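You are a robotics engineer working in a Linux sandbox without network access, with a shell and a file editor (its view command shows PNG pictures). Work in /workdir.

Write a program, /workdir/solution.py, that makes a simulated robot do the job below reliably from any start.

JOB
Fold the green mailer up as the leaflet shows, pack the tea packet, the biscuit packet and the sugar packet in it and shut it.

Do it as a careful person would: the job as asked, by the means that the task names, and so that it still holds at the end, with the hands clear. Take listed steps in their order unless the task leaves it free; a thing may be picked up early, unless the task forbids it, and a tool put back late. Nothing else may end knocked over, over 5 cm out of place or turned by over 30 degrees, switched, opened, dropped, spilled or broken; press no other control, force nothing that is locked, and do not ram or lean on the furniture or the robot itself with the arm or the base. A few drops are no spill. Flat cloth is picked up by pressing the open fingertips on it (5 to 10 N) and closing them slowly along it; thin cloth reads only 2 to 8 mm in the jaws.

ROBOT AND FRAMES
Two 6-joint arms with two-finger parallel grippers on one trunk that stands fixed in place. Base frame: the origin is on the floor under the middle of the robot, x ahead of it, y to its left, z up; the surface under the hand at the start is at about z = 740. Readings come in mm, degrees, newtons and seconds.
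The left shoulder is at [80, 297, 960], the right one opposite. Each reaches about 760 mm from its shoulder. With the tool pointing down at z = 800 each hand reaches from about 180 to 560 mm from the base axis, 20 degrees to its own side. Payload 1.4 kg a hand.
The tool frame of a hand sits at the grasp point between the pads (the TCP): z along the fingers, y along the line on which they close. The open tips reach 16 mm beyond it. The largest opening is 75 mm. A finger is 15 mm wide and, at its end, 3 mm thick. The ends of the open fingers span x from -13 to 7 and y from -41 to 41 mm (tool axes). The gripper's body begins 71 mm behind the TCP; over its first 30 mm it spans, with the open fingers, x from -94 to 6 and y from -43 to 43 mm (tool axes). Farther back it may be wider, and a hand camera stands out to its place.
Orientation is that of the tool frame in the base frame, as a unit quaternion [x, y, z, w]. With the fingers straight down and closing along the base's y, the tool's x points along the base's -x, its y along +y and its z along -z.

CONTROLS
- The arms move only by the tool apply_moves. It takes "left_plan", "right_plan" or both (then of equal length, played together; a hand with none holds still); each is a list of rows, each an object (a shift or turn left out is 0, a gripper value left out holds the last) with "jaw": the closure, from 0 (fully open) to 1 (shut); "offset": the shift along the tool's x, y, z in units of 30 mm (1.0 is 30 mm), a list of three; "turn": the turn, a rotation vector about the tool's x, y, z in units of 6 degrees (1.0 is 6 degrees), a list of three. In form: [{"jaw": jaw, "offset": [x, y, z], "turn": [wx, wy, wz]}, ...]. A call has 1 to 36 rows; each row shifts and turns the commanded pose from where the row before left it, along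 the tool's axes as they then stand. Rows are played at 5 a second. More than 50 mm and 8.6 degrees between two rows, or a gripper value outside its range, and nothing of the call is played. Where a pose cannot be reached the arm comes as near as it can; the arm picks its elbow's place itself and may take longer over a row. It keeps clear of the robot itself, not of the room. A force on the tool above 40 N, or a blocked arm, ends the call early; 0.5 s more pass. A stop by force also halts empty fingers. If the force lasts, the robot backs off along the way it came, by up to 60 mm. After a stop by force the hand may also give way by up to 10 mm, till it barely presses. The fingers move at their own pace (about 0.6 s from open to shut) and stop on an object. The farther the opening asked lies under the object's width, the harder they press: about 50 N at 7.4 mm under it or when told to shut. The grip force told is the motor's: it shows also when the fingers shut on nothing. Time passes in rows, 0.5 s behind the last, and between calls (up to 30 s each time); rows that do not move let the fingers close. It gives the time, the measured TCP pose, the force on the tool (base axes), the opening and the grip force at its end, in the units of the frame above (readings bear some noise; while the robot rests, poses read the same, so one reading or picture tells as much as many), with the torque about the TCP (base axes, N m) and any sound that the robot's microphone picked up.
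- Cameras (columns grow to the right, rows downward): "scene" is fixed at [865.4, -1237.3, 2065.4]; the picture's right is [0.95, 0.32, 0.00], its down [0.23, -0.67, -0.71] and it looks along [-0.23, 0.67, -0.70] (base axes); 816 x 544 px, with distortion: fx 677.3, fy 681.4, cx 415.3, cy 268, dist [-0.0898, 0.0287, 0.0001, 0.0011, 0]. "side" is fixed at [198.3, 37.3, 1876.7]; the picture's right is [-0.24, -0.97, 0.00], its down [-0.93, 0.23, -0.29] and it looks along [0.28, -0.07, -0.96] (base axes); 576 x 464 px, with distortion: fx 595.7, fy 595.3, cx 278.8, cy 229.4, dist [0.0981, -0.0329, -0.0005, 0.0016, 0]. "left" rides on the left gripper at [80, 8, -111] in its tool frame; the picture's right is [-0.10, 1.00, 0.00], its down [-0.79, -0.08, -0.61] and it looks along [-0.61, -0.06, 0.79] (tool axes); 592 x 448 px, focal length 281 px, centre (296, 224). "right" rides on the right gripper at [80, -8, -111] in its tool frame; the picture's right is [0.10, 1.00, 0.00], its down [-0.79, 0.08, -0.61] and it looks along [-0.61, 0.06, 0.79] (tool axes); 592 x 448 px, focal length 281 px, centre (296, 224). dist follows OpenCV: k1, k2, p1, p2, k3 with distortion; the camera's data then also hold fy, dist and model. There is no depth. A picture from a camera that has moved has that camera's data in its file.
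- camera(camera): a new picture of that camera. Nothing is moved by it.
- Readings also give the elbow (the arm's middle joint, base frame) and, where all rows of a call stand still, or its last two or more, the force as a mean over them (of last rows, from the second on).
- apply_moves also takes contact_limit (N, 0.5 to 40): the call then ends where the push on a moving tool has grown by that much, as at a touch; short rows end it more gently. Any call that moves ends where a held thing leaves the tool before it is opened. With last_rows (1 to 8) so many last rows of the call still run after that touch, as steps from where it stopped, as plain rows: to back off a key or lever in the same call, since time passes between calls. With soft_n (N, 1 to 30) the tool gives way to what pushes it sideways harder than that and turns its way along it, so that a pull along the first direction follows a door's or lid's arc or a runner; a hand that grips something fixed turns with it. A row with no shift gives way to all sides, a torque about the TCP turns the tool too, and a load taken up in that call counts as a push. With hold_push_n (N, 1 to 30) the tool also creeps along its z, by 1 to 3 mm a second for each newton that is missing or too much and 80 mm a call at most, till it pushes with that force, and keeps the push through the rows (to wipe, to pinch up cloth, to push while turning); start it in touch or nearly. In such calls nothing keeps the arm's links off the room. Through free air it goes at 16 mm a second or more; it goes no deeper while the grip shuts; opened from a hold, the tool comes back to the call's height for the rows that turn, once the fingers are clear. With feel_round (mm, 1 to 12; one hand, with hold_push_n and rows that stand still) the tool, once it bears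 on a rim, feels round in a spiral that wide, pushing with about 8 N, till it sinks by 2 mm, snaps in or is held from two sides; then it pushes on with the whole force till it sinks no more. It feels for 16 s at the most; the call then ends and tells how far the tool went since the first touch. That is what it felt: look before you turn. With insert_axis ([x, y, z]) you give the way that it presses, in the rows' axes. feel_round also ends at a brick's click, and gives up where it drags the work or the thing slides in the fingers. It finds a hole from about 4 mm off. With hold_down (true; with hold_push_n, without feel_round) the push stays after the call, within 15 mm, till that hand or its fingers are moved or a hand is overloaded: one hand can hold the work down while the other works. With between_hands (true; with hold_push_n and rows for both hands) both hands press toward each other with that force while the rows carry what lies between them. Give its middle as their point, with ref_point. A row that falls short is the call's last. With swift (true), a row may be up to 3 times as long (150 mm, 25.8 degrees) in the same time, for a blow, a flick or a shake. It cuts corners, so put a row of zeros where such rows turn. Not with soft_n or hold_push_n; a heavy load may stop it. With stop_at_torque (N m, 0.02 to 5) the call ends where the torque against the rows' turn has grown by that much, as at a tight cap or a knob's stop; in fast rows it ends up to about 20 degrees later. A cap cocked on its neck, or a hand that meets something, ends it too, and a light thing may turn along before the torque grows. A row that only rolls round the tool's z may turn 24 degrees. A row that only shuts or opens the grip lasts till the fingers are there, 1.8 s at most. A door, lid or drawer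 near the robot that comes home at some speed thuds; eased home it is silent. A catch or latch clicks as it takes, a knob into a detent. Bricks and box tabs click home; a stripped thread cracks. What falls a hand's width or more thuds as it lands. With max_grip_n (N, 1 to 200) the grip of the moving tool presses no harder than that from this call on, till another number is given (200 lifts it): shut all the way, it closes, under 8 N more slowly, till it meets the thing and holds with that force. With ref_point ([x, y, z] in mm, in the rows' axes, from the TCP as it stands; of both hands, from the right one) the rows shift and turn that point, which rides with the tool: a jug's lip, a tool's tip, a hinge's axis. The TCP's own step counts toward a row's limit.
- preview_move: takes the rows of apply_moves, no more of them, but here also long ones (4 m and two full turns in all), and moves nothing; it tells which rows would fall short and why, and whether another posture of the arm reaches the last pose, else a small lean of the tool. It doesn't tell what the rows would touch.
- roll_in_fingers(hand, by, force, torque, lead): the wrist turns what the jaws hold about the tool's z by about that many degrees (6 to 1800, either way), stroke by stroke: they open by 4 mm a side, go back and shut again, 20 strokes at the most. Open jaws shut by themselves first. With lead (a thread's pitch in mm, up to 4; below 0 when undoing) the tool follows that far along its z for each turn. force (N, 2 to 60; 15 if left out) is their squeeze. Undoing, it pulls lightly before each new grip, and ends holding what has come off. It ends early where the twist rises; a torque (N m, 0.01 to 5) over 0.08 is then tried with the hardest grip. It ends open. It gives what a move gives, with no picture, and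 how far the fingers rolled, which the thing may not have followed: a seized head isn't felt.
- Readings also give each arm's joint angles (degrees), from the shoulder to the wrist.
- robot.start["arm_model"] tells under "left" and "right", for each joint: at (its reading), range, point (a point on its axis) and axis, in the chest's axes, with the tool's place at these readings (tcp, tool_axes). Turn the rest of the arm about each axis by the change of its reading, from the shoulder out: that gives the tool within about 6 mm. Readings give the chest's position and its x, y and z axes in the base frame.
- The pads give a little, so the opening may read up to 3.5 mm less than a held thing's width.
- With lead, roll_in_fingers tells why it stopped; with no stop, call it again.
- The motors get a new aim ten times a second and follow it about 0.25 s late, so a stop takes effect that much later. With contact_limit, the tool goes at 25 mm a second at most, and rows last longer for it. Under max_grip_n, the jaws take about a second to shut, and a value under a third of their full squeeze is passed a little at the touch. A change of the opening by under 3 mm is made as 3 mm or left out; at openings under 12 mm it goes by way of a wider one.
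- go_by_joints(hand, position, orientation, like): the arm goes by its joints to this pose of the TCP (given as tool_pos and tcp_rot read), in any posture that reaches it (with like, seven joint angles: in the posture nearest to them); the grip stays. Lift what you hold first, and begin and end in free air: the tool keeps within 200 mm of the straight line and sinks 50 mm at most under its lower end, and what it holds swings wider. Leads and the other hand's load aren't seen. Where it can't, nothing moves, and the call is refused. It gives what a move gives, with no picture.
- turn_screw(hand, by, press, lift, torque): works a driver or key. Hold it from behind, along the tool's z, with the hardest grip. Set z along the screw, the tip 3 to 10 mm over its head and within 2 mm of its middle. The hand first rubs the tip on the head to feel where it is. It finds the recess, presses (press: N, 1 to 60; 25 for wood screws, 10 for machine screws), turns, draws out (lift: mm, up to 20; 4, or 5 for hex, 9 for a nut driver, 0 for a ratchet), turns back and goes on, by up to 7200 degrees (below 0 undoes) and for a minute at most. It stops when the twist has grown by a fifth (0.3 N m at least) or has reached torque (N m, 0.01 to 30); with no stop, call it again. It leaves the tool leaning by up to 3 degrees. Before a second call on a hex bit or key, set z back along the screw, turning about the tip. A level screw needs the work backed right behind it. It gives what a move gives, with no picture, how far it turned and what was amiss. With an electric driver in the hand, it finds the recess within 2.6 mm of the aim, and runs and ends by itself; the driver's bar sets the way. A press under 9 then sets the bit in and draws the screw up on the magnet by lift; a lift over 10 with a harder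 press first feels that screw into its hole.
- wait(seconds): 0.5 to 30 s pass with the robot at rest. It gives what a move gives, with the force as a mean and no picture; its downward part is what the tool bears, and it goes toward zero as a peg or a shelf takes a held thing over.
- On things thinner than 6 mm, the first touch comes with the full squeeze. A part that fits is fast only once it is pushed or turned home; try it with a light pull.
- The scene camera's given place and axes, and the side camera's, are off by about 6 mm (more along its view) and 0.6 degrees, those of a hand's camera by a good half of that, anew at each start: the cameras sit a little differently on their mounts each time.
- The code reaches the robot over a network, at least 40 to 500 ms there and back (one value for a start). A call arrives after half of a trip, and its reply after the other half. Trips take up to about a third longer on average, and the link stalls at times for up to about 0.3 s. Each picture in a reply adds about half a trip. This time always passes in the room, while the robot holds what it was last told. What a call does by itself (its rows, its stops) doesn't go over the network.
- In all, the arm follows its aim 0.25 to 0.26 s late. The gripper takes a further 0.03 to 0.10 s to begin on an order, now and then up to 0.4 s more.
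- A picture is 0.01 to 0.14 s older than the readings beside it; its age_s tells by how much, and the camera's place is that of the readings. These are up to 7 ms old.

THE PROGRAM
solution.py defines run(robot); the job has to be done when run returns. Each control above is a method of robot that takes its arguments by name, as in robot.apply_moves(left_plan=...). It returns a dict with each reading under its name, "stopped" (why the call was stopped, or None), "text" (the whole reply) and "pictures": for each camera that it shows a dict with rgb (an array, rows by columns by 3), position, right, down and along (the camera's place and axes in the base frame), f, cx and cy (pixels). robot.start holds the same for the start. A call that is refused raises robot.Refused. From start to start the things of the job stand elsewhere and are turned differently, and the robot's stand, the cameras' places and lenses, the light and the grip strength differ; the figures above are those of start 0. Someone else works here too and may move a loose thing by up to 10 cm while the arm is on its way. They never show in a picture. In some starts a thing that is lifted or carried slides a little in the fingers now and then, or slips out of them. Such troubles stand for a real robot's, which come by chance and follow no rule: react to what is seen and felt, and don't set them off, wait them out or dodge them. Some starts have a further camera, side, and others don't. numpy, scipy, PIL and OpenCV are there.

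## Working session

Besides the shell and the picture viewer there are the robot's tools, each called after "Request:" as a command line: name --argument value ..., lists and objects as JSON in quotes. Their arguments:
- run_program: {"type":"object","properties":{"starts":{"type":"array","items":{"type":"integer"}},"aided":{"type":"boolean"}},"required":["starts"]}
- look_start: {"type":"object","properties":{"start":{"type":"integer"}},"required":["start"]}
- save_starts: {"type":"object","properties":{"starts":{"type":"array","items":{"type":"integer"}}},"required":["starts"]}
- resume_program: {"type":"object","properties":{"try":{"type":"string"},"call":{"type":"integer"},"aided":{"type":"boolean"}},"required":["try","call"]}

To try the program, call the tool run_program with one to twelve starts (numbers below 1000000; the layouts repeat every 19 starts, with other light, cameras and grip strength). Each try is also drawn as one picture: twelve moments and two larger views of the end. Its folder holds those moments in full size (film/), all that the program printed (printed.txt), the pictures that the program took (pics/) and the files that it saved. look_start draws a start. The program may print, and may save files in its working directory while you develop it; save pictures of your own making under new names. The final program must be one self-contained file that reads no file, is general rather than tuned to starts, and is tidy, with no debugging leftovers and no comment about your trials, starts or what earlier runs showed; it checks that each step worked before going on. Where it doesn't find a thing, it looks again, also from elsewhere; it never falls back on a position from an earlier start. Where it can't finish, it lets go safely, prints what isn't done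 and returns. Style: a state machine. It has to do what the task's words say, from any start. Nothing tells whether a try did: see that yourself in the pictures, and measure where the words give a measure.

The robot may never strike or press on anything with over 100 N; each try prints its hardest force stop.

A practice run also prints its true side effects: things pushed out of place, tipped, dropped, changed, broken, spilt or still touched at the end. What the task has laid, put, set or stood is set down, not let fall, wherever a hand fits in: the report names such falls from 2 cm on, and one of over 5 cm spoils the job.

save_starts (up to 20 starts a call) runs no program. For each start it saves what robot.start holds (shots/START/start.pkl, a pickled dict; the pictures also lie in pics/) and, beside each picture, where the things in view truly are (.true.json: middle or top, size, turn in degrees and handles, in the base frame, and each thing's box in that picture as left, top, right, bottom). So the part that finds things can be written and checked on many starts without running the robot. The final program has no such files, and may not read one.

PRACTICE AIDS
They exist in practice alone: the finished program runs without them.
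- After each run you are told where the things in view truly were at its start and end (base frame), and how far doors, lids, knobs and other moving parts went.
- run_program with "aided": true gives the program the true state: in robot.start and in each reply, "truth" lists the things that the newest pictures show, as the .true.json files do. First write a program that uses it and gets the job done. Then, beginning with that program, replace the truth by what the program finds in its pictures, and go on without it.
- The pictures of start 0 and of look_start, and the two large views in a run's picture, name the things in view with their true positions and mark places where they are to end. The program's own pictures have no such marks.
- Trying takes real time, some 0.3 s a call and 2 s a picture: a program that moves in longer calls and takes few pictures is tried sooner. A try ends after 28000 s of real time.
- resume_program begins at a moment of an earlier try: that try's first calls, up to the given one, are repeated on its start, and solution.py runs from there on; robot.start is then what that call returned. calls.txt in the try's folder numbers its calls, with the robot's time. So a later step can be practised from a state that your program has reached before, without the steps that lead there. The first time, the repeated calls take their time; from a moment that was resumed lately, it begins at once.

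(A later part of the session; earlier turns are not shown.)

```bash
cd /workdir; ls; ls dev; wc -l dev/*.py; cat dev/bot.py
```

```text
dev
pics
runs
shots
solution.py
start0
tmp
__pycache__
avg.py
bot.py
calfit.py
calfit2.py
common.py
d.py
dry.py
geo.py
herr.py
kin.py
lib.py
m.py
model.py
mont.py
out.sh
plan.py
steps.py
   20 dev/avg.py
  150 dev/bot.py
   29 dev/calfit.py
   25 dev/calfit2.py
   21 dev/common.py
    8 dev/d.py
   37 dev/dry.py
   82 dev/geo.py
   18 dev/herr.py
   39 dev/kin.py
  108 dev/lib.py
   11 dev/m.py
   72 dev/model.py
   18 dev/mont.py
   91 dev/plan.py
  266 dev/steps.py
  995 total
import numpy as np, pickle, re, glob
from collections import namedtuple
from kin import *
np.set_printoptions(precision=1,suppress=True,linewidth=200)
GIVE=np.degrees(1/np.array([80,80,80,20,17,10.]))
FLEX=np.array([0,0,.05,.5,.3,.8])
STICK=np.array([.38,.35,.3,.6,.65,.6]); RUB=np.array([.115,.115,.115,.4,.8,.8])
SLOW=np.array([0,0,0,.6,.1,.3])
TIP=np.array([0.5,0,15.])
DRY=[]; LOG=[]
Aim=namedtuple('Aim','p R w force')
def cs(a): return np.cos(np.radians(a))
def sn(a): return np.sin(np.radians(a))
def rv(Ra,Rb): return Rot.from_matrix(Ra.T@Rb).as_rotvec()
def ang(Ra,Rb): return np.degrees(np.linalg.norm(rv(Ra,Rb)))
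def blend(a,b,u):
    R=a.R@rotv(rv(a.R,b.R)*u)
    return Aim((1-u)*(a.p+a.R@TIP)+u*(b.p+b.R@TIP)-R@TIP,R,a.w+(b.w-a.w)*u,a.force+(b.force-a.force)*u)
def tool(tilt,az,roll): return rz(az)@ry(tilt)@rz(roll)@np.diag([1.,-1,-1])
def weights(hand,q):
    p,R,pts,B=fk(hand,q,True); axes=[np.array([0,0,-SIDE[hand]]),B[:,1],B[:,1],B[:,1],-SIDE[hand]*B[:,0],-SIDE[hand]*R[:,2]]
    piv=[pts[0],pts[0],pts[1],pts[2],pts[3],pts[3]]
    parts=[(1.0,p+R@[-30,0,-110],5),(1.2,(pts[0]+pts[1])/2,1),(.8,(pts[1]+pts[2])/2,2),(.5,pts[2],2),(.4,pts[3],3)]
    return np.array([[m*.0098*(j<=k)*((c-o)[0]*a[1]-(c-o)[1]*a[0]) for j,(o,a) in enumerate(zip(piv,axes))] for m,c,k in parts])
def sag(hand,q): return FLEX*weights(hand,q)[0]
def friction(hand,q,torque,lead):
    g=weights(hand,q).sum(0)
    return lead*(STICK+RUB*np.abs(g-torque))+np.array([0,.2-.03*g[1],-.1,0,0,0])
def clearance(o,w=0,pad=0,toward=(0,0,-1)):
    R=tool(*o) if len(np.shape(o))==1 else o
    ys=(0,2*pad) if pad and w>5 else (-w/2-2,w/2+2)
    return max(R@[x-TIP[0],y,16-TIP[2]]@toward for x in (-4.5,6.5) for y in ys)
class Halt(Exception): pass
class Frame:
    def __init__(s,c,B): s.c,s.B=np.array(c,float),B
    def aim(s,hand,xyz,o,w=0,force=(0,0,0),pad=0):
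        m=-SIDE[hand]; M=np.diag([m,1.,1]); R=s.B@M@(tool(*o) if len(np.shape(o))==1 else o)@np.diag([1.,m,1])
        return Aim(s.c+s.B@M@np.asarray(xyz,float)-R@(TIP+[0,m*pad*w/2,0]),R,w,s.B@M@np.asarray(force,float))
    def of(s,hand,a,pad=0):
        m=-SIDE[hand]; return s.B.T@(a.p+a.R@(TIP+[0,m*pad*a.w/2,0])-s.c)*[m,1,1]
class Arm:
    def __init__(s,hand,r):
        s.hand=hand; s.offset=np.zeros(6); s.lead=np.zeros(6); s.read(r)
        s.sent=Aim(*pose(r,hand),r[hand+'_grip_width'],np.zeros(3)); s.goal=s.here()
    def read(s,r): s.q=q6(r,s.hand); s.w=r[s.hand+'_grip_width']; s.F=np.array(r[s.hand+'_force']); s.raw=pose(r,s.hand)
    def here(s,force=np.zeros(3)):
        q=s.q+s.offset+sag(s.hand,s.q)-FLEX*(jac(s.hand,s.q,TIP)[:3].T@force)
        return Aim(*fk(s.hand,q),s.w,np.array(force,float))
    def plan(s,a):
        q,margin=ik(s.hand,a.p,a.R)
        if margin<0 and not DRY: print('IK!',s.hand,round(margin),q)
        torque=jac(s.hand,q,TIP)[:3].T@a.force
        return q-s.offset-sag(s.hand,q)+FLEX*torque,torque
    def commands(s,start,path):
        out=[]; last,load=s.plan(start)
        if not start.force.any(): last=s.q
        for k,a in enumerate(path):
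            q,torque=s.plan(a); change=q-last+.1*GIVE*(torque-load)
            moves=np.abs(change)>.08; s.lead=np.where(moves,np.sign(change),s.lead)
            extra=friction(s.hand,q,torque,s.lead)
            rows=[np.where(moves,last,q)+GIVE*load]*(k==0)+[q+GIVE*torque+SLOW*(q-last)]+[q+GIVE*torque]*(k==len(path)-1)
            out+=[Aim(*fk(s.hand,np.clip(x+extra,LO+.5,HI-.5)),a.w,a.force) for x in rows]
            last=np.where(moves,q,last); load=np.where(moves,torque,load)
        return out
class Bot:
    def __init__(s,robot,state=None):
        s.robot=robot; s.r=robot.start; s.truth=robot.start.get('truth'); s.n=0; s.mem={}; s.quiet=False; s.ang={}
        s.arm={h:Arm(h,s.r) for h in SIDE}
        s.arm['left'].offset=np.array([.72,-.2,-.2,-.35,1.7,-.25]); s.arm['right'].offset=np.array([.25,.8,-.7,.7,1.55,-.7])
        for a in s.arm.values(): a.goal=a.here()
        if state: s.__dict__.update(pickle.load(open(glob.glob(f'/workdir/runs/{state[0]}*/state_{state[1]}.pkl')[0],'rb')))
        s.take(s.truth)
    def save(s,name):
        pickle.dump(dict(arm=s.arm,n=s.n,mem=s.mem,ang=s.ang,box=s.box,raw=s.raw),open(f'state_{name}.pkl','wb')); pickle.dump(LOG,open('log.pkl','wb')); print('SAVED',name,'call',s.n)
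    def take(s,truth):
        s.seen=[]
        for t in truth or []:
            if t['name']=='green mailer': s.box=Frame([*t['centre'][:2],740],rz(t['yaw'])); s.raw=(t['centre'],t['yaw'],t['tilt'])
            elif 'packet' in t['name'] and 'size' in t and 'centre' in t: s.mem[t['name'].split()[0]]=(np.array(t['centre']),t['yaw'],t['size'])
            elif 'now' in t:
                w=t['name'].split()[2:]; side={'left':'L','right':'R'}.get(w[0],''); w=' '.join(w[1:] if side else w)
                n={'front wall':'front','back wall':'back','lid':'lid','front ear':'fear','back ear':'bear','outer wall':'outer','inner wall':'inner','wall top':'top','lid wing':'wing'}.get(w,'tuck')+side
                s.ang[n]=t['now']; s.seen.append(n)
    def got(s,r):
        s.r=r; s.n+=1; s.take(r.get('truth')); s.clicks=getattr(s,'clicks',0)+r['text'].count('click')
        for a in s.arm.values(): a.read(r)
    def move(s,step=25,turn=6,hold=0,tag='',opts={},again=1,**ways):
        seq={}; paths={}
        for h,way in ways.items():
            arm=s.arm[h]; path=[]; start=arm.goal
            for b in ([way] if isinstance(way,Aim) else way):
                a=arm.goal; n=max(1,int(np.ceil(max(np.linalg.norm(b.p+b.R@TIP-a.p-a.R@TIP)/step,ang(a.R,b.R)/turn,np.linalg.norm(b.force-a.force)/6))))
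                path+=[blend(a,b,k/n) for k in range(1,n+1)]; arm.goal=b
            seq[h]=arm.commands(start,path); paths[h]=path
        n=max(map(len,seq.values()))+hold; rows={h:[] for h in seq}; prev={h:s.arm[h].sent for h in seq}
        for k in range(n):
            nxt={h:v[min(k,len(v)-1)] for h,v in seq.items()}
            m=max(1,*(int(np.ceil(max(np.linalg.norm(nxt[h].p-prev[h].p)/48,ang(nxt[h].R,prev[h].R)/8.4))) for h in seq))
            for h in seq: rows[h]+=[blend(prev[h],nxt[h],(i+1)/m) for i in range(m)]
            prev=nxt
        if s.check(rows,paths,tag): return s.r
        for i in range(0,len(rows[h]),36):
            args={}; chain={h:[s.arm[h].sent]+rows[h][i:i+36] for h in rows}
            for h,c in chain.items():
                args[h+'_plan']=[{'offset':(a.R.T@(b.p-a.p)/30).tolist(),'turn':(np.degrees(rv(a.R,b.R))/6).tolist(),'jaw':float(np.clip(1-b.w/75,0,1))} for a,b in zip(c,c[1:])]; s.arm[h].sent=c[-1]
            s.got(s.robot.apply_moves(**args,**opts))
            extra=[l for l in s.r['text'].split('\n') if not re.match(r'(stops so far|t:|left_|right_|chest|left joints|right joints)',l)]
            if extra: print('  !',' | '.join(extra)[:150])
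            lost=[h for h in SIDE if h+' hand out of reach' in s.r['text']]
            why=s.r['stopped']
            if why or lost:
                for h in SIDE: a=s.arm[h]; print('  halt',h,s.box.of(h,a.here()),s.box.B.T@a.F,s.r[h+'_torque'],a.w)
                held={h:a.goal for h,a in s.arm.items() if h not in ways}
                for h in (SIDE if why else lost): s.resync(h)
                if not(again and why and ('passed its limit' in why or 'left the tool' in why)): raise Halt(why or 'out of reach')
                if held: s.move(again=0,**held)
                rest={h:p[int(np.argmin([np.linalg.norm(a.p-s.arm[h].goal.p) for a in p])):] for h,p in paths.items()}
                return s.move(step,turn,hold,tag,opts,again-1,**rest)
        for h in ways:
            a=s.arm[h]
            if not a.goal.force.any() and not DRY: LOG.append((s.n,h,tag,a.plan(a.goal)[0],a.q.copy(),a.lead.copy(),ik(h,*a.sent[:2])[0]))
        if tag:
            for h in ways:
                a=s.arm[h]; t=a.here(a.goal.force); m=[-SIDE[h],1,1]
                print(f'{s.n} {tag} {h[0]} at{s.box.of(h,t)} e{s.box.of(h,t)-s.box.of(h,a.goal._replace(w=t.w))} F{s.box.B.T@a.F*m} w{a.w:.0f}',end=' ')
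            s.angles()
        return s.r
    def settle(s,hs,within=2.0):
        for h in ([hs] if isinstance(hs,str) else hs):
            a=s.arm[h]
            for _ in range(3):
                t=a.here(a.goal.force); e=t.p+t.R@TIP-a.goal.p-a.goal.R@TIP
                if DRY or not within<np.linalg.norm(e)<20: break
                dq=a.plan(a.goal)[0]-a.q; cmd=ik(h,*a.sent[:2])[0]; act=np.abs(dq)>.12; turn=act&(np.sign(dq)!=a.lead)
                print('   settle',h[0],e)
                full=np.abs(friction(h,a.q,0,np.sign(dq))); cmd=np.where(turn,a.q+dq+np.sign(dq)*np.clip(np.abs(cmd-a.q),.6*full,full),cmd+act*dq); a.lead=np.where(act,np.sign(dq),a.lead)
                b=Aim(*fk(h,cmd),a.sent.w,a.sent.force); row={'offset':(a.sent.R.T@(b.p-a.sent.p)/30).tolist(),'turn':(np.degrees(rv(a.sent.R,b.R))/6).tolist()}
                s.got(s.robot.apply_moves(**{h+'_plan':[row]})); a.sent=b
    def resync(s,h):
        arm=s.arm[h]; p,R=arm.raw; p=p+[0,0,4]
        try: s.got(s.robot.go_by_joints(hand=h,position=p.tolist(),orientation=Rot.from_matrix(R).as_quat().tolist()))
        except s.robot.Refused as e: print('refused',e); p,R=arm.raw
        arm.sent=Aim(p,R,arm.sent.w,np.zeros(3)); arm.goal=arm.here()._replace(w=arm.sent.w); arm.lead*=0
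    def check(s,rows,paths,tag): return False
    def angles(s): print('|',*s.raw,' '.join(f'{k}{"" if k in s.seen else "?"}={v:.0f}' for k,v in s.ang.items() if abs(v)>1 and abs(v-s.mem.get('last',{}).get(k,0))>.7)); s.mem['last']={k:(v if abs(v-s.mem.get('last',{}).get(k,0))>.7 else s.mem.get('last',{}).get(k,0)) for k,v in s.ang.items()}
    def pic(s,cam,name=None):
        r=s.robot.camera(camera=cam); s.n+=1; s.take(r.get('truth')); p=r['pictures'][cam]
        if name: pickle.dump(dict(pic=p,r={k:v for k,v in s.r.items() if k!='pictures'},ang=s.ang,seen=s.seen,raw=s.raw,force={h:a.goal.force for h,a in s.arm.items()}),open(f'{name}.pkl','wb'))
        return p
    def wait(s,t=0.5): s.got(s.robot.wait(seconds=t))
```

```bash
cd /workdir; cat dev/steps.py
```

```text
from bot import *
from model import frames
L,R='left','right'; H=(L,R)
OTHER={L:R,R:L}; NONE=np.zeros(3)
ROOM=Frame([0,0,740],rz(-90))
def up(p,dz): return np.array(p,float)+[0,0,dz]
def on(panel,xyz,**angles):
    Rm,t=frames(angles)[panel]; return Rm@np.array(xyz,float)+t,Rm
def go(b,h,way,**kw): return b.move(**{h:way},**kw)
def tip(b,h,pad=0,box=None): a=b.arm[h]; return (box or b.box).of(h,a.here(a.goal.force),pad)
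def raised(a,dz): return a._replace(p=a.p+[0,0,dz],force=NONE)
def rise(b,hs,z=130,w=None):
    ways={}
    for h in ([hs] if isinstance(hs,str) else hs):
        g=b.arm[h].goal; dz=max(0,z-b.box.of(h,g)[2]); ways[h]=[raised(g,0),raised(g,dz)._replace(w=g.w if w is None else w)]
    b.move(**ways,step=40)
def press(b,h,xyz,o,force,w=0,pad=0,above=40):
    box=b.box; A=lambda p,f=0:box.aim(h,p,o,w,(0,0,-f),pad); xyz=up(xyz,clearance(o,w,pad))
    go(b,h,A(up(xyz,above)),step=40,turn=8)
    go(b,h,[A(up(xyz,6)),A(up(xyz,-2))],step=12)
    go(b,h,A(xyz,force),tag='press')
def pry(b,h,edge,radius,angle=70,push=14,o=(10,0,-90),w=40):
    box=b.box; A=lambda p,f=NONE:box.aim(h,p,o,w,f,-1); x,y=edge; z=clearance(o,w,-1)
    go(b,h,A((x+10,y,30)),step=40,turn=8)
    go(b,h,[A((x+10,y,z+6)),A((x+10,y,z-3))],step=12)
    go(b,h,A((x+10,y,z),(0,0,-3))); z=tip(b,h,-1,box)[2]
    g=OTHER[h]; hold=b.arm[g].goal
    go(b,h,[A((x,y,z),(-2,0,-3))],step=5)
    b.move(**{h:A((x,y,z),(-push,0,-3)),g:hold._replace(force=hold.force+A(NONE,(push*.4,0,0)).force)}); x=tip(b,h,-1,box)[0]
    go(b,h,[A((x-radius*(1-cs(a)),y,z+radius*sn(a)),(-push*cs(a)-sn(a),0,cs(a)-push*sn(a))) for a in np.arange(3,angle+1,5)],step=5,tag='pry')
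    b.move(**{h:[raised(b.arm[h].goal,0),A((x+5,y,radius+20))],g:hold},tag='off')
def grasps(h,c,yaw,w):
    out=[]
    for flip in (0,180):
        for t in range(-45,46,5):
            Rm=rz(yaw+flip)@ry(t)@np.diag([1.,-1,-1]); z=740+2+clearance(ry(t)@np.diag([1.,-1,-1]))
            a=Aim(np.array([*c[:2],z])-Rm@TIP,Rm,w,NONE); m=min(ik(h,a.p+[0,0,dz],a.R)[1] for dz in (0,90))
            out.append((min(m,15)-abs(t)*.2,a))
    return max(out,key=lambda x:x[0])
def lean(h,a,margin=14):
    t=a.p+a.R@TIP; axis=np.cross(unit([t[0]-60,t[1]-300*SIDE[h],0]),[0,0,1])
    for d in range(0,46,3):
        Rm=rotv(axis*np.radians(d))@a.R
        if ik(h,t-Rm@TIP,Rm)[1]>margin: break
    return a._replace(p=t-Rm@TIP,R=Rm)
def shut(b,h,w,force=200):
    go(b,h,b.arm[h].goal._replace(w=w),opts={'max_grip_n':force})
    for _ in range(4):
        w0=b.arm[h].w; b.wait(.5)
        if abs(b.arm[h].w-w0)<.5: break
    return b.arm[h].w
def park(b,name,spot):
    c,yaw,size=b.mem[name]; h=L if c[1]>0 else R; m,a=grasps(h,c,yaw,min(75,size[1]+24)); print('grasp',m)
    go(b,h,raised(a,90),step=40,turn=8); go(b,h,[raised(a,20),a],tag='down',hold=1)
    print(shut(b,h,size[1]-10,25)); a=b.arm[h].goal
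    t=max((Aim(np.array([*spot,a.p[2]])+rz(d)@np.r_[(a.p-c)[:2],0],rz(d)@a.R,a.w,NONE) for d in (-yaw,180-yaw)),key=lambda t:ik(h,t.p,t.R)[1])
    go(b,h,[raised(a,25),raised(t,25),raised(t,10),t],step=35,turn=8,tag='set'); shut(b,h,75); go(b,h,raised(t._replace(w=75),120),step=40); print(b.mem[name])
def heading(box): return np.degrees(np.arctan2(box.B[1,0],box.B[0,0]))
def drag(b,centre,yaw,force=9):
    c0,B0=b.box.c,b.box.B; turn=np.clip((yaw-heading(b.box)+180)%360-180,-60,60)
    m0=c0+B0@[0,40,0]; m1=np.array([*centre,740.])+rz(yaw)@[0,40,0]
    def A(h,u,z,f=0):
        fr=Frame(m0+(m1-m0)*u,rz(-90)); d=turn*(u-.5); m=-SIDE[h]
        return fr.aim(h,(105*cs(d),105*m*sn(d),z+2),(30,-50,-45),0,(0,0,-f))
    b.move(**{h:A(h,0,60) for h in H},step=40,turn=8)
    b.move(**{h:[A(h,0,10),A(h,0,1)] for h in H},step=12)
    def way(h):
        out=[A(h,0,3,force)]
        for u in np.linspace(0,1,9)[1:]:
            a=A(h,u,3,force); v=a.p-A(h,u-.05,3).p; out.append(a._replace(force=a.force+.6*force*v/max(np.linalg.norm(v),.5)))
        return out
    b.move(**{h:way(h) for h in H},step=12,tag='drag',hold=1); rise(b,H,60); b.angles()
def against(b,h,panel,xy,ang,o,force,w=0,pad=0,gap=0,side=0,box=None):
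    p,Rm=on(panel,(*xy,3*side),**ang); n=Rm[:,2]*(1-2*side)
    return (box or b.box).aim(h,p-n*(clearance(o,w,pad,n)+gap),o,w,n*force,pad)
def mixo(a,c,u): u=np.clip(u,0,1); return tuple(np.array(a,float)*(1-u)+np.array(c,float)*u)
def world(b,h,tilt,az,roll):
    m=-SIDE[h]; return rz(-m*(heading(b.box)+90))@tool(tilt,az,roll)
def flipped(box,al):
    Rm=rx(-al); piv=np.array([0,59,1.5]); return Frame(box.c+box.B@(piv-Rm@piv),box.B@Rm)
def ear_up(b):
    hold=world(b,L,20,-20,-20)
    b.move(left=b.box.aim(L,(55,-92,60),hold),right=b.box.aim(R,(154,-92,60),(10,0,-90),40),step=40,turn=8)
    press(b,L,(55,-92,3),hold,22)
    pry(b,R,(144,-92),54)
    rise(b,L,40); b.save('e')
FORK=(62,-70,-90)
def enter(b,x):
    o=FORK; w=60; box=b.box; z=clearance(o,w,-1); A=lambda p,f=NONE:box.aim(R,p,o,w,f,-1)
    go(b,R,[A((140,-140,60)),A((140,-138,z+8))],step=35,turn=8)
    go(b,R,A((140,-136,z-3),(0,0,-2)),step=6); z=tip(b,R,-1,box)[2]+2
    go(b,R,A((140,-136,z)))
    go(b,R,A((128,-116,z)),step=6,tag='under')
    go(b,R,A((x,-118,z+1),(-3,0,0)),step=8,tag='in')
def flip(b):
    press(b,L,(30,104,3),(50,45,-60),15); enter(b,100); box=b.box; w=60
    def S(al,f,y=-100,w=w,x=100,o=FORK):
        fr=flipped(box,al); n=box.B.T@fr.B[:,2]; p=box.B.T@(fr.c+fr.B@[x,y,0]-box.c)
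        return box.aim(R,p-n*clearance(o,w,-1,n),o,w,n*f,-1)
    go(b,R,[S(5,1,-116),S(15,2,-108),S(25,2.5)]+[S(a,2.7) for a in (40,55,70,85,100,110,117)],step=14,tag='flip')
    b.wait(8); b.angles()
    go(b,R,[S(a,f) for a,f in ((105,1),(90,0),(75,0),(60,0),(48,0))],step=15,tag='ease')
    def T(al,w,y=-100):
        o=mixo(FORK,(45,-75,-90),al/55); fr=flipped(box,al); p=box.B.T@(fr.c+fr.B@[70,y,1.5]-box.c); p[2]=max(p[2],clearance(o,w)+8)
        return box.aim(R,p,o,w)
    go(b,R,[S(48,0,x=70),T(56,60,-95)],step=12,tag='fork'); go(b,R,T(56,25,-95),hold=2)
    g=b.arm[L].goal; go(b,L,[raised(g,0),box.aim(L,(120,130,50),(50,40,-60)),box.aim(L,(230,130,100),(45,20,-70))],tag='away')
    go(b,R,[T(a,25) for a in (45,30,15,5)],step=12,tag='topple')
    go(b,R,T(5,25,-145),tag='out'); b.save('t')
def back(b):
    box=b.box; o=(55,-85,-90); push=world(b,L,58,1,-138); A=lambda p:box.aim(R,p,o)
    b.move(right=[box.aim(R,(75,-135,65),(48,-75,-90),25),A((20,-60,50))],left=box.aim(L,(195,150,80),world(b,L,55,-8,-125)),step=40,turn=8)
    press(b,R,(0,-31,3),o,13,above=25); box=b.box
    def S(t,f,x=55):
        a=against(b,L,'lid',(x,143),{'back':t,'lid':min(0,(142-t)*1.8)},world(b,L,np.interp(t,(90,150),(58,48)),1,-138),0,box=box)
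        return a._replace(force=against(b,L,'back',(x,120),{'back':t},push,f,box=box).force)
    go(b,L,[box.aim(L,(130,142,66),push),S(42,0,75),S(45,0)],step=15,tag='behind')
    for ts in ((55,70,85),(100,115),(130,140),(150,158),(164,170)): go(b,L,[S(t,np.interp(t,(45,130,142,170),(0,5.5,6,10))) for t in ts],step=10,tag='sweep'); b.pic('scene',f'b{ts[-1]}')
    b.wait(15); b.angles()
    go(b,L,[S(t,f) for t,f in ((155,6),(140,3.5),(120,1.5),(100,0),(80,0))],step=15,tag='ease')
    go(b,L,[box.aim(L,(175,115,95),push),box.aim(L,(225,50,110),(35,0,-60))],tag='off')
    g=b.arm[R].goal; go(b,R,[raised(g,0),A((60,-100,60))]); b.save('k')
def front(b):
    press(b,L,(15,0,3),(25,-10,10),19,above=90); enter(b,92); box=b.box; w=60
    S=lambda t,f,x,y=-111,o=FORK,w=w:against(b,R,'front',(x,y),{'front':t},o,f,w,-1,box=box)
    go(b,R,[S(t,min(5,t/4),90,min(-111,-118+t/4)) for t in (10,20,30,45,60,75,88)],step=10,tag='sweep')
    o=(50,-75,-90); go(b,R,[S(t,0,90) for t in (70,50,30)],step=15,tag='ease')
    P=lambda y,w:b.box.aim(R,on('front',(92,y,1.5),front=40)[0],(50,-86,-90),w)
    go(b,R,P(-105,50),step=12,tag='fork'); print(shut(b,R,0,25)); b.angles(); shut(b,R,44)
    go(b,R,[P(-150,44),S(28,0,60,-150,o,44)],step=15,tag='out'); go(b,R,S(28,0,45,-145,o,0),hold=2)
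    rise(b,L,30); press(b,L,(15,24,3),(35,-12,0),14,above=20); b.save('f1')
def sweep(b,h,ways,tag='sweep',step=12,share=.8):
    g=OTHER[h]; hold=b.arm[g].goal; base=hold.force*[0,0,1]
    for way in ways:
        f=way[-1].force*[1,1,0]; p0=b.arm[h].goal; n=max(1,int(sum(np.ceil(np.linalg.norm(y.p-x.p)/step) for x,y in zip([p0]+way,way)))); f0=b.arm[g].goal.force
        b.move(**{h:way,g:[hold._replace(force=f0+(base-share*f-f0)*(k+1)/n) for k in range(n)]},step=step,tag=tag)
def front2(b,o=(55,-75,-90)):
    box=b.box; S=lambda t,f,y=-119:against(b,R,'front',(15,y),{'front':t},o,f,box=box)
    sweep(b,R,[[S(t,np.clip((t-38)/10.5,0,7.5)+max(0,t-146)/5) for t in ts] for ts in ((32,45,60),(75,90),(105,120),(132,146),(152,))])
    b.pic('scene','s140'); b.wait(25); b.angles()
    sweep(b,R,[[S(t,f) for t,f in ((130,3),(110,1),(90,0),(72,0))]],step=15,tag='back')
    go(b,R,box.aim(R,(60,-110,130),(40,-60,-90)),tag='off'); rise(b,L,120); b.save('f2')
def wall_aim(box,h,x,angle,r=52,w=30,force=NONE,lift=0,tilt=0,lean=None):
    p,Rm=on('front',(x,-59-r,1.5),front=angle)
    return box.aim(h,up(p,lift),rx(90-(angle if lean is None else lean))@tool(tilt,0,0),w,force)
def slide(b,centre,yaw,h=R,x=35):
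    box=b.box; t=b.ang.get('front',87); A=lambda fr,**k:wall_aim(fr,h,x,t,lean=90,r=47,**k)
    g=OTHER[h]; go(b,g,ROOM.aim(g,(290,330,190),(15,0,-60)),step=40,turn=8)
    go(b,h,A(box,w=44,lift=70),step=40,turn=8); go(b,h,A(box,w=44),step=15,tag='straddle',hold=1)
    print(shut(b,h,0,20)); d=(yaw-heading(box)+180)%360-180; c=np.array([*centre,740.])
    go(b,h,[A(Frame(box.c+(c-box.c)*u,rz(d*u)@box.B),w=0) for u in np.linspace(0,1,7)[1:]],step=10,turn=4,tag='slide',hold=2)
    shut(b,h,30); rise(b,h,130); b.angles()
EARS={'fear':((0,(45,-45,-120)),(30,(45,-30,-120)),(60,(45,-15,-120))),'bear':((0,(48,-12,-85)),(30,(50,-12,-90)),(60,(55,-15,-90)),(90,(60,-30,-90)),(120,(65,-30,-90)))}
def tween(table,t): return tuple(np.interp(t,[k for k,_ in table],[v[i] for _,v in table]) for i in range(3))
def ear(b,h,name,top=135,wait=5):
    box=b.box; s=-1 if name=='fear' else 1; wall={'fear':'front','bear':'back'}[name]; t0=b.ang.get(wall,85); e0=min(0,b.ang.get(name+h[0].upper(),0))
    def S(t,f,gap=0,x=131,lean=None):
        a=against(b,h,name+'R',(x,s*81),{wall:np.interp(t,(10,75),(t0,93)),name+'R':t},tween(EARS[name],t),f,gap=gap,box=box)
        return a._replace(force=a.force-[0,0,f*np.interp(t,(70,130),(0,.9))])
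    a=S(e0,0,10); far=S(e0,0,10,165)
    go(b,h,[box.aim(h,(170,s*20 if s>0 else -75,95),EARS[name][0][1]),raised(far,30),far],step=30,turn=8); b.settle(h,3)
    go(b,h,a,tag='behind'); b.settle(h)
    sweep(b,h,[[S(t,.3+t/42) for t in ts] for ts in ((0,15,30,45),(60,75,90),(105,120,top))],step=10)
    b.pic('scene',name+h); b.wait(wait); b.angles()
    sweep(b,h,[[S(t,f) for t,f in ((120,1.5),(105,.5),(85,0),(65,0))]+[S(65,0,20)]],step=15,tag='ease')
    go(b,h,box.aim(h,(165,s*25,95),tween(EARS[name],70)),step=30,tag='up')
def ears(b,h):
    g=OTHER[h]; go(b,h,b.box.aim(h,(170,-80,130),EARS['fear'][0][1]),step=40,turn=8)
    press(b,g,(20,0,3),(20,0,0),20,above=110)
    ear(b,h,'fear'); ear(b,h,'bear'); rise(b,g,130); b.save('ears'+h[0])
def leaning(tilt,back): return rx(back)@tool(tilt,0,-90)
def wall_pose(c1,beta): return dict(outerR=c1,topR=beta/2,innerR=beta/2)
ROLL=((38,15,55,64,0),(52,20,52,64,1),(66,25,45,64,1.5),(80,33,38,64,2),(90,45,30,64,2.5),(90,65,20,64,3),(90,85,16,64,3.5),(90,105,14,64,4),(90,120,11,54,4),(90,135,7,42,4),(90,150,2,31,4),(90,165,0,20,4),(90,178,0,11,4))
def roll_aim(b,h,c1,beta,tilt,w,f,box,gap=0,y=6,r=45,down=.4):
    a=against(b,h,'innerR',(173+r,y),wall_pose(c1,beta),leaning(tilt,np.interp(c1,(20,60),(18,34))),f,w,1,gap,box=box)
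    if f and beta<=60: a=a._replace(force=a.force-[0,0,f*down])
    if beta>60: a=a._replace(force=box.aim(h,NONE,(0,0,0),force=(-np.interp(beta,(60,105,135,178),(2.5,2,3,4)),0,-np.interp(beta,(60,90,135,178),(2,4,4.5,3)))).force)
    return a

RAISE=((0,22,50,.5),(8,28,48,1),(22,32,45,1.2),(38,36,42,1.2),(52,40,40,1.5),(66,44,36,2),(80,47,33,2),(90,50,30,2.5))
def pry_side(b,h,w=36):
    box=b.box; o=(10,0,-90); A=lambda p,f=NONE:box.aim(h,p,o,w,f,-1); x,y=245,0; z=clearance(o,w,-1)
    go(b,h,A((x+12,y,40)),step=40,turn=8)
    go(b,h,[A((x+12,y,z+6)),A((x+12,y,z-3))],step=12)
    go(b,h,A((x+12,y,z),(0,0,-3))); b.mem['floor']=tip(b,h,-1,box)[2]-z; z+=b.mem['floor']
    go(b,h,[A((x,y,z),(-2,0,-3))],step=5)
    sweep(b,h,[[A((x,y,z),(-9,0,-3))]],tag='edge'); d=tip(b,h,-1,box)-[x,y,0]; d[1]=0
    def E(beta,n,t):
        p,Rm=on('innerR',(245,y,0),**wall_pose(0,beta)); return box.aim(h,p+d,(np.interp(beta,(20,70),(10,-5)),0,-90),w,-n*Rm[:,0]+t*Rm[:,2],-1)
    sweep(b,h,[[E(t,9,1.5+t/50) for t in ts] for ts in ((3,7,12,18,24,30),(37,44,51),(58,65,72))],step=8,tag='pry'); b.wait(2)
    sweep(b,h,[[E(t,n,0) for t,n in ((60,5),(45,3),(30,1),(25,0))]+[A((268,y,45))]],step=15,tag='free')
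def raise_side(b,h,w=36):
    box=b.box; y=0; o=(50,0,-90); z=clearance(o,w,-1)+b.mem['floor']+3; A=lambda x,dz=0:box.aim(h,(x,y,z+dz),o,w,pad=-1)
    go(b,h,[A(268,20),A(260)],step=25,turn=8); b.settle(h); go(b,h,A(226),step=10,tag='under')
    S=lambda c1,beta,tilt,f:against(b,h,'innerR',(221,y),wall_pose(c1,beta),leaning(tilt,np.interp(c1,(8,60),(0,15))),f,w,-1,box=box)
    sweep(b,h,[[S(*k) for k in RAISE[i:j]] for i,j in ((0,3),(3,6),(6,8))],step=9)
    b.pic('scene','up'+h); b.wait(4); b.angles()
    sweep(b,h,[[S(*k) for k in ((70,38,36,0),(50,26,42,0),(38,15,48,0))]],step=15,tag='ease')
    a=b.arm[h].goal; go(b,h,[a._replace(p=a.p-45*a.R[:,2]),box.aim(h,(250,-12,100),leaning(55,18),64,pad=1)],tag='off')
def roll_side(b,h):
    box=b.box; S=lambda k,**kw:roll_aim(b,h,*k,box,**kw); a=S(ROLL[0])
    go(b,h,[box.aim(h,(228,-12,80),leaning(55,18),64,pad=1),a],step=25,tag='behind')
    for i,j in ((1,4),(4,6),(6,8),(8,10),(10,12),(12,13)):
        sweep(b,h,[[S(k) for k in ROLL[i:j]]],step=7); b.pic('scene',f'roll{j}{h[0]}')
    print(shut(b,h,0,30)); b.angles()
def gather(b,h,force=10):
    box=b.box; A=lambda y,z,roll,f=NONE:box.aim(h,(72,y,z),(60,-5,roll),70,f)
    go(b,h,[box.aim(h,(130,-15,140),(45,-15,0),70),A(0,95,8)],step=35,turn=8); go(b,h,A(-3,80,8),step=12); b.settle(h)
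    for s in (1,-1):
        go(b,h,[A(-3*s,80,8*s),A(-3*s,68,8*s),A(-3*s,69,8*s,(0,0,-force))],step=8,tag='on ear'); go(b,h,A(4*s,68,8*s,(0,1.5*s,-force)),step=3,hold=2,tag='draw')
        if s>0: go(b,h,[A(4,69,8),A(4,82,8)],tag='off')
    b.pic('scene','gather')

def tilted(box,g,pitch,roll):
    m=-SIDE[g]; Rm=rx(-pitch)@ry(m*roll); piv=np.array([93*m,59,0.]); return Frame(box.c+box.B@(piv-Rm@piv),box.B@Rm)
SIDEWAY=((20,8,55,0,1),(28,12,55,30,1.2),(38,15,55,64,1.2),(52,18,52,64,1.2),(66,22,45,64,1.5),(80,28,38,64,2),(90,40,30,64,3.2),(90,52,25,64,3),(90,68,20,64,3),(90,85,16,64,3.5),(90,105,14,64,4),(90,120,10,64,4),(90,135,5,64,4),(90,150,0,56,4))
def take_front(b,g,x=45,tilt=36):
    box=b.box; t=b.ang.get('front',87); A=lambda fr,t=t,**k:wall_aim(fr,g,x,t,lean=90,r=42,tilt=tilt,**k)
    go(b,g,A(box,w=44,lift=80),step=40,turn=8); go(b,g,A(box,w=44),step=15,tag='straddle',hold=1)
    print(shut(b,g,0,40)); return A
def draw_back(b,h,force=10,w=60):
    box=b.box; A=lambda y,z,f=NONE:box.aim(h,(72,y,z),(60,-5,-8),w,f); above=box.aim(h,(120,-15,135),(45,-15,0),w)
    go(b,h,[above,A(2,100)],step=35,turn=8); go(b,h,A(8,86),step=12); b.settle(h)
    go(b,h,[A(8,70),A(8,70,(0,0,-force))],step=8,tag='on ear'); go(b,h,A(-5,68,(0,-2,-force)),step=3,hold=2,tag='draw')
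    go(b,h,[A(-5,69),A(-5,88),above],tag='off')
def take_side(b,g):
    box=b.box; A=lambda fr,t=0,w=0,lift=0,force=NONE:fr.aim(g,(90,-5,42+lift),leaning(0,22),w,np.array(force)*[0,0,1])
    go(b,g,A(box,w=40,lift=80),step=40,turn=8); go(b,g,A(box,w=40),step=15,tag='straddle',hold=1)
    print(shut(b,g,0,40)); return A
def side(b,h,first=True):
    g=OTHER[h]; box=b.box; o=leaning(55,18); E=lambda x,z:box.aim(h,(x,6,z),o,0)
    go(b,h,E(285,90),step=40,turn=8)
    A=take_front(b,g) if first else take_side(b,g); T=lambda u:A(tilted(box,g,5*u*first,(10 if first else 12)*u),89,w=0)
    go(b,g,[T(0),T(.5),T(1)],step=10,turn=3,tag='tilt'); b.pic('scene','tilt'+h)
    go(b,h,[E(280,28),E(255,25),E(212,25)],step=15,tag='under'); b.pic('scene','under'+h)
    go(b,g,[T(.5),T(0),A(box,89,w=0,force=(0,0,-16 if first else -8))],step=10,turn=3,tag='lower')
    box=b.box; S=lambda k,r=45:roll_aim(b,h,*k,box,r=r)
    sweep(b,h,[[S(k) for k in SIDEWAY[i:j]] for i,j in ((0,3),(3,6))],step=7)
    if first:
        sweep(b,h,[[S((90,28,34,64,2.5))],[S(k[:4]+(0,)) for k in SIDEWAY[5:1:-1]]],step=12,tag='ears in')
        go(b,g,A(box,89,w=0)); shut(b,g,36); go(b,g,A(box,89,w=36,lift=60),tag='let go'); draw_back(b,g)
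        b.pic('scene','half'+h); box=b.box; A=take_front(b,g); go(b,g,A(box,88,w=0,force=(0,0,-16)))
        sweep(b,h,[[S(k) for k in SIDEWAY[3:6]]],step=10)
    sweep(b,h,[[S(k) for k in SIDEWAY[6:8]]],step=7)
    way=[S(k[:4]+(k[4]*45/r,),r) for k,r in zip(SIDEWAY[8:14],(38,32,35,40,47,52))]
    sweep(b,h,[way[:2],way[2:4],way[4:]],step=7,share=.5)
    b.pic('scene','roll'+h); P=lambda z,w,f:box.aim(h,(90,8,z),leaning(0,34),w,f)
    go(b,h,[P(28,44,(-2,0,-4)),P(25,30,(-2,0,-4))],step=4,hold=2,tag='in')
    go(b,g,b.arm[g].goal._replace(force=NONE)); shut(b,g,36); b.clicks=0
    print(shut(b,h,0,30)); rise(b,g,130); seat(b,h)
    rise(b,h,130); print(b.ang)
def seat(b,h):
    box=b.box; A=lambda f,y=0,back=34:box.aim(h,(90,8+y,21),leaning(0,back),0,(0,.1*f,-f))
    print(shut(b,h,0,4))
    for f in (24,30,34,36,36,38):
        go(b,h,[A(f),A(f,2),A(f,-2),A(f)],tag=f'down {f}',hold=2); print(b.ang['top'+h[0].upper()])
        if b.clicks>=2: break
    shut(b,h,30); go(b,h,A(0)._replace(w=30),tag='easy')
def pack(b,name,level,tilt=27):
    c,yaw,size=b.mem[name]; h=L if c[1]>0 else R; w=size[1]+20; T=ry(tilt)@np.diag([1.,-1,-1]); dz=2+clearance(T)
    a=max((Aim(np.array([*c[:2],740+dz])-rz(yaw+f)@T@TIP,rz(yaw+f)@T,w,NONE) for f in (0,180)),key=lambda a:ik(h,a.p,a.R)[1])
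    go(b,h,raised(a,110),step=40,turn=8); go(b,h,[raised(a,25)]); b.settle(h); go(b,h,a,step=10,tag='down',hold=1)
    print(shut(b,h,0,12)); box=b.box; P=lambda x,y,z,w=0,f=NONE:box.aim(h,(x,y,z+dz),leaning(0,tilt),w,f)
    go(b,h,[raised(b.arm[h].goal,110),P(200,-25,110),P(60,-10,105),P(0,3,92)],step=35,turn=8,tag='over'); b.settle(h)
    go(b,h,[P(0,3,level+12),P(0,3,level-1)],step=9,tag='set',hold=1); shut(b,h,size[1]+10); b.pic('scene'); print(b.mem[name])
    go(b,h,[P(0,0,100,size[1]+10),P(60,-20,130,size[1]+10),P(230,-60,150,size[1]+10)],step=30,tag='out')
```

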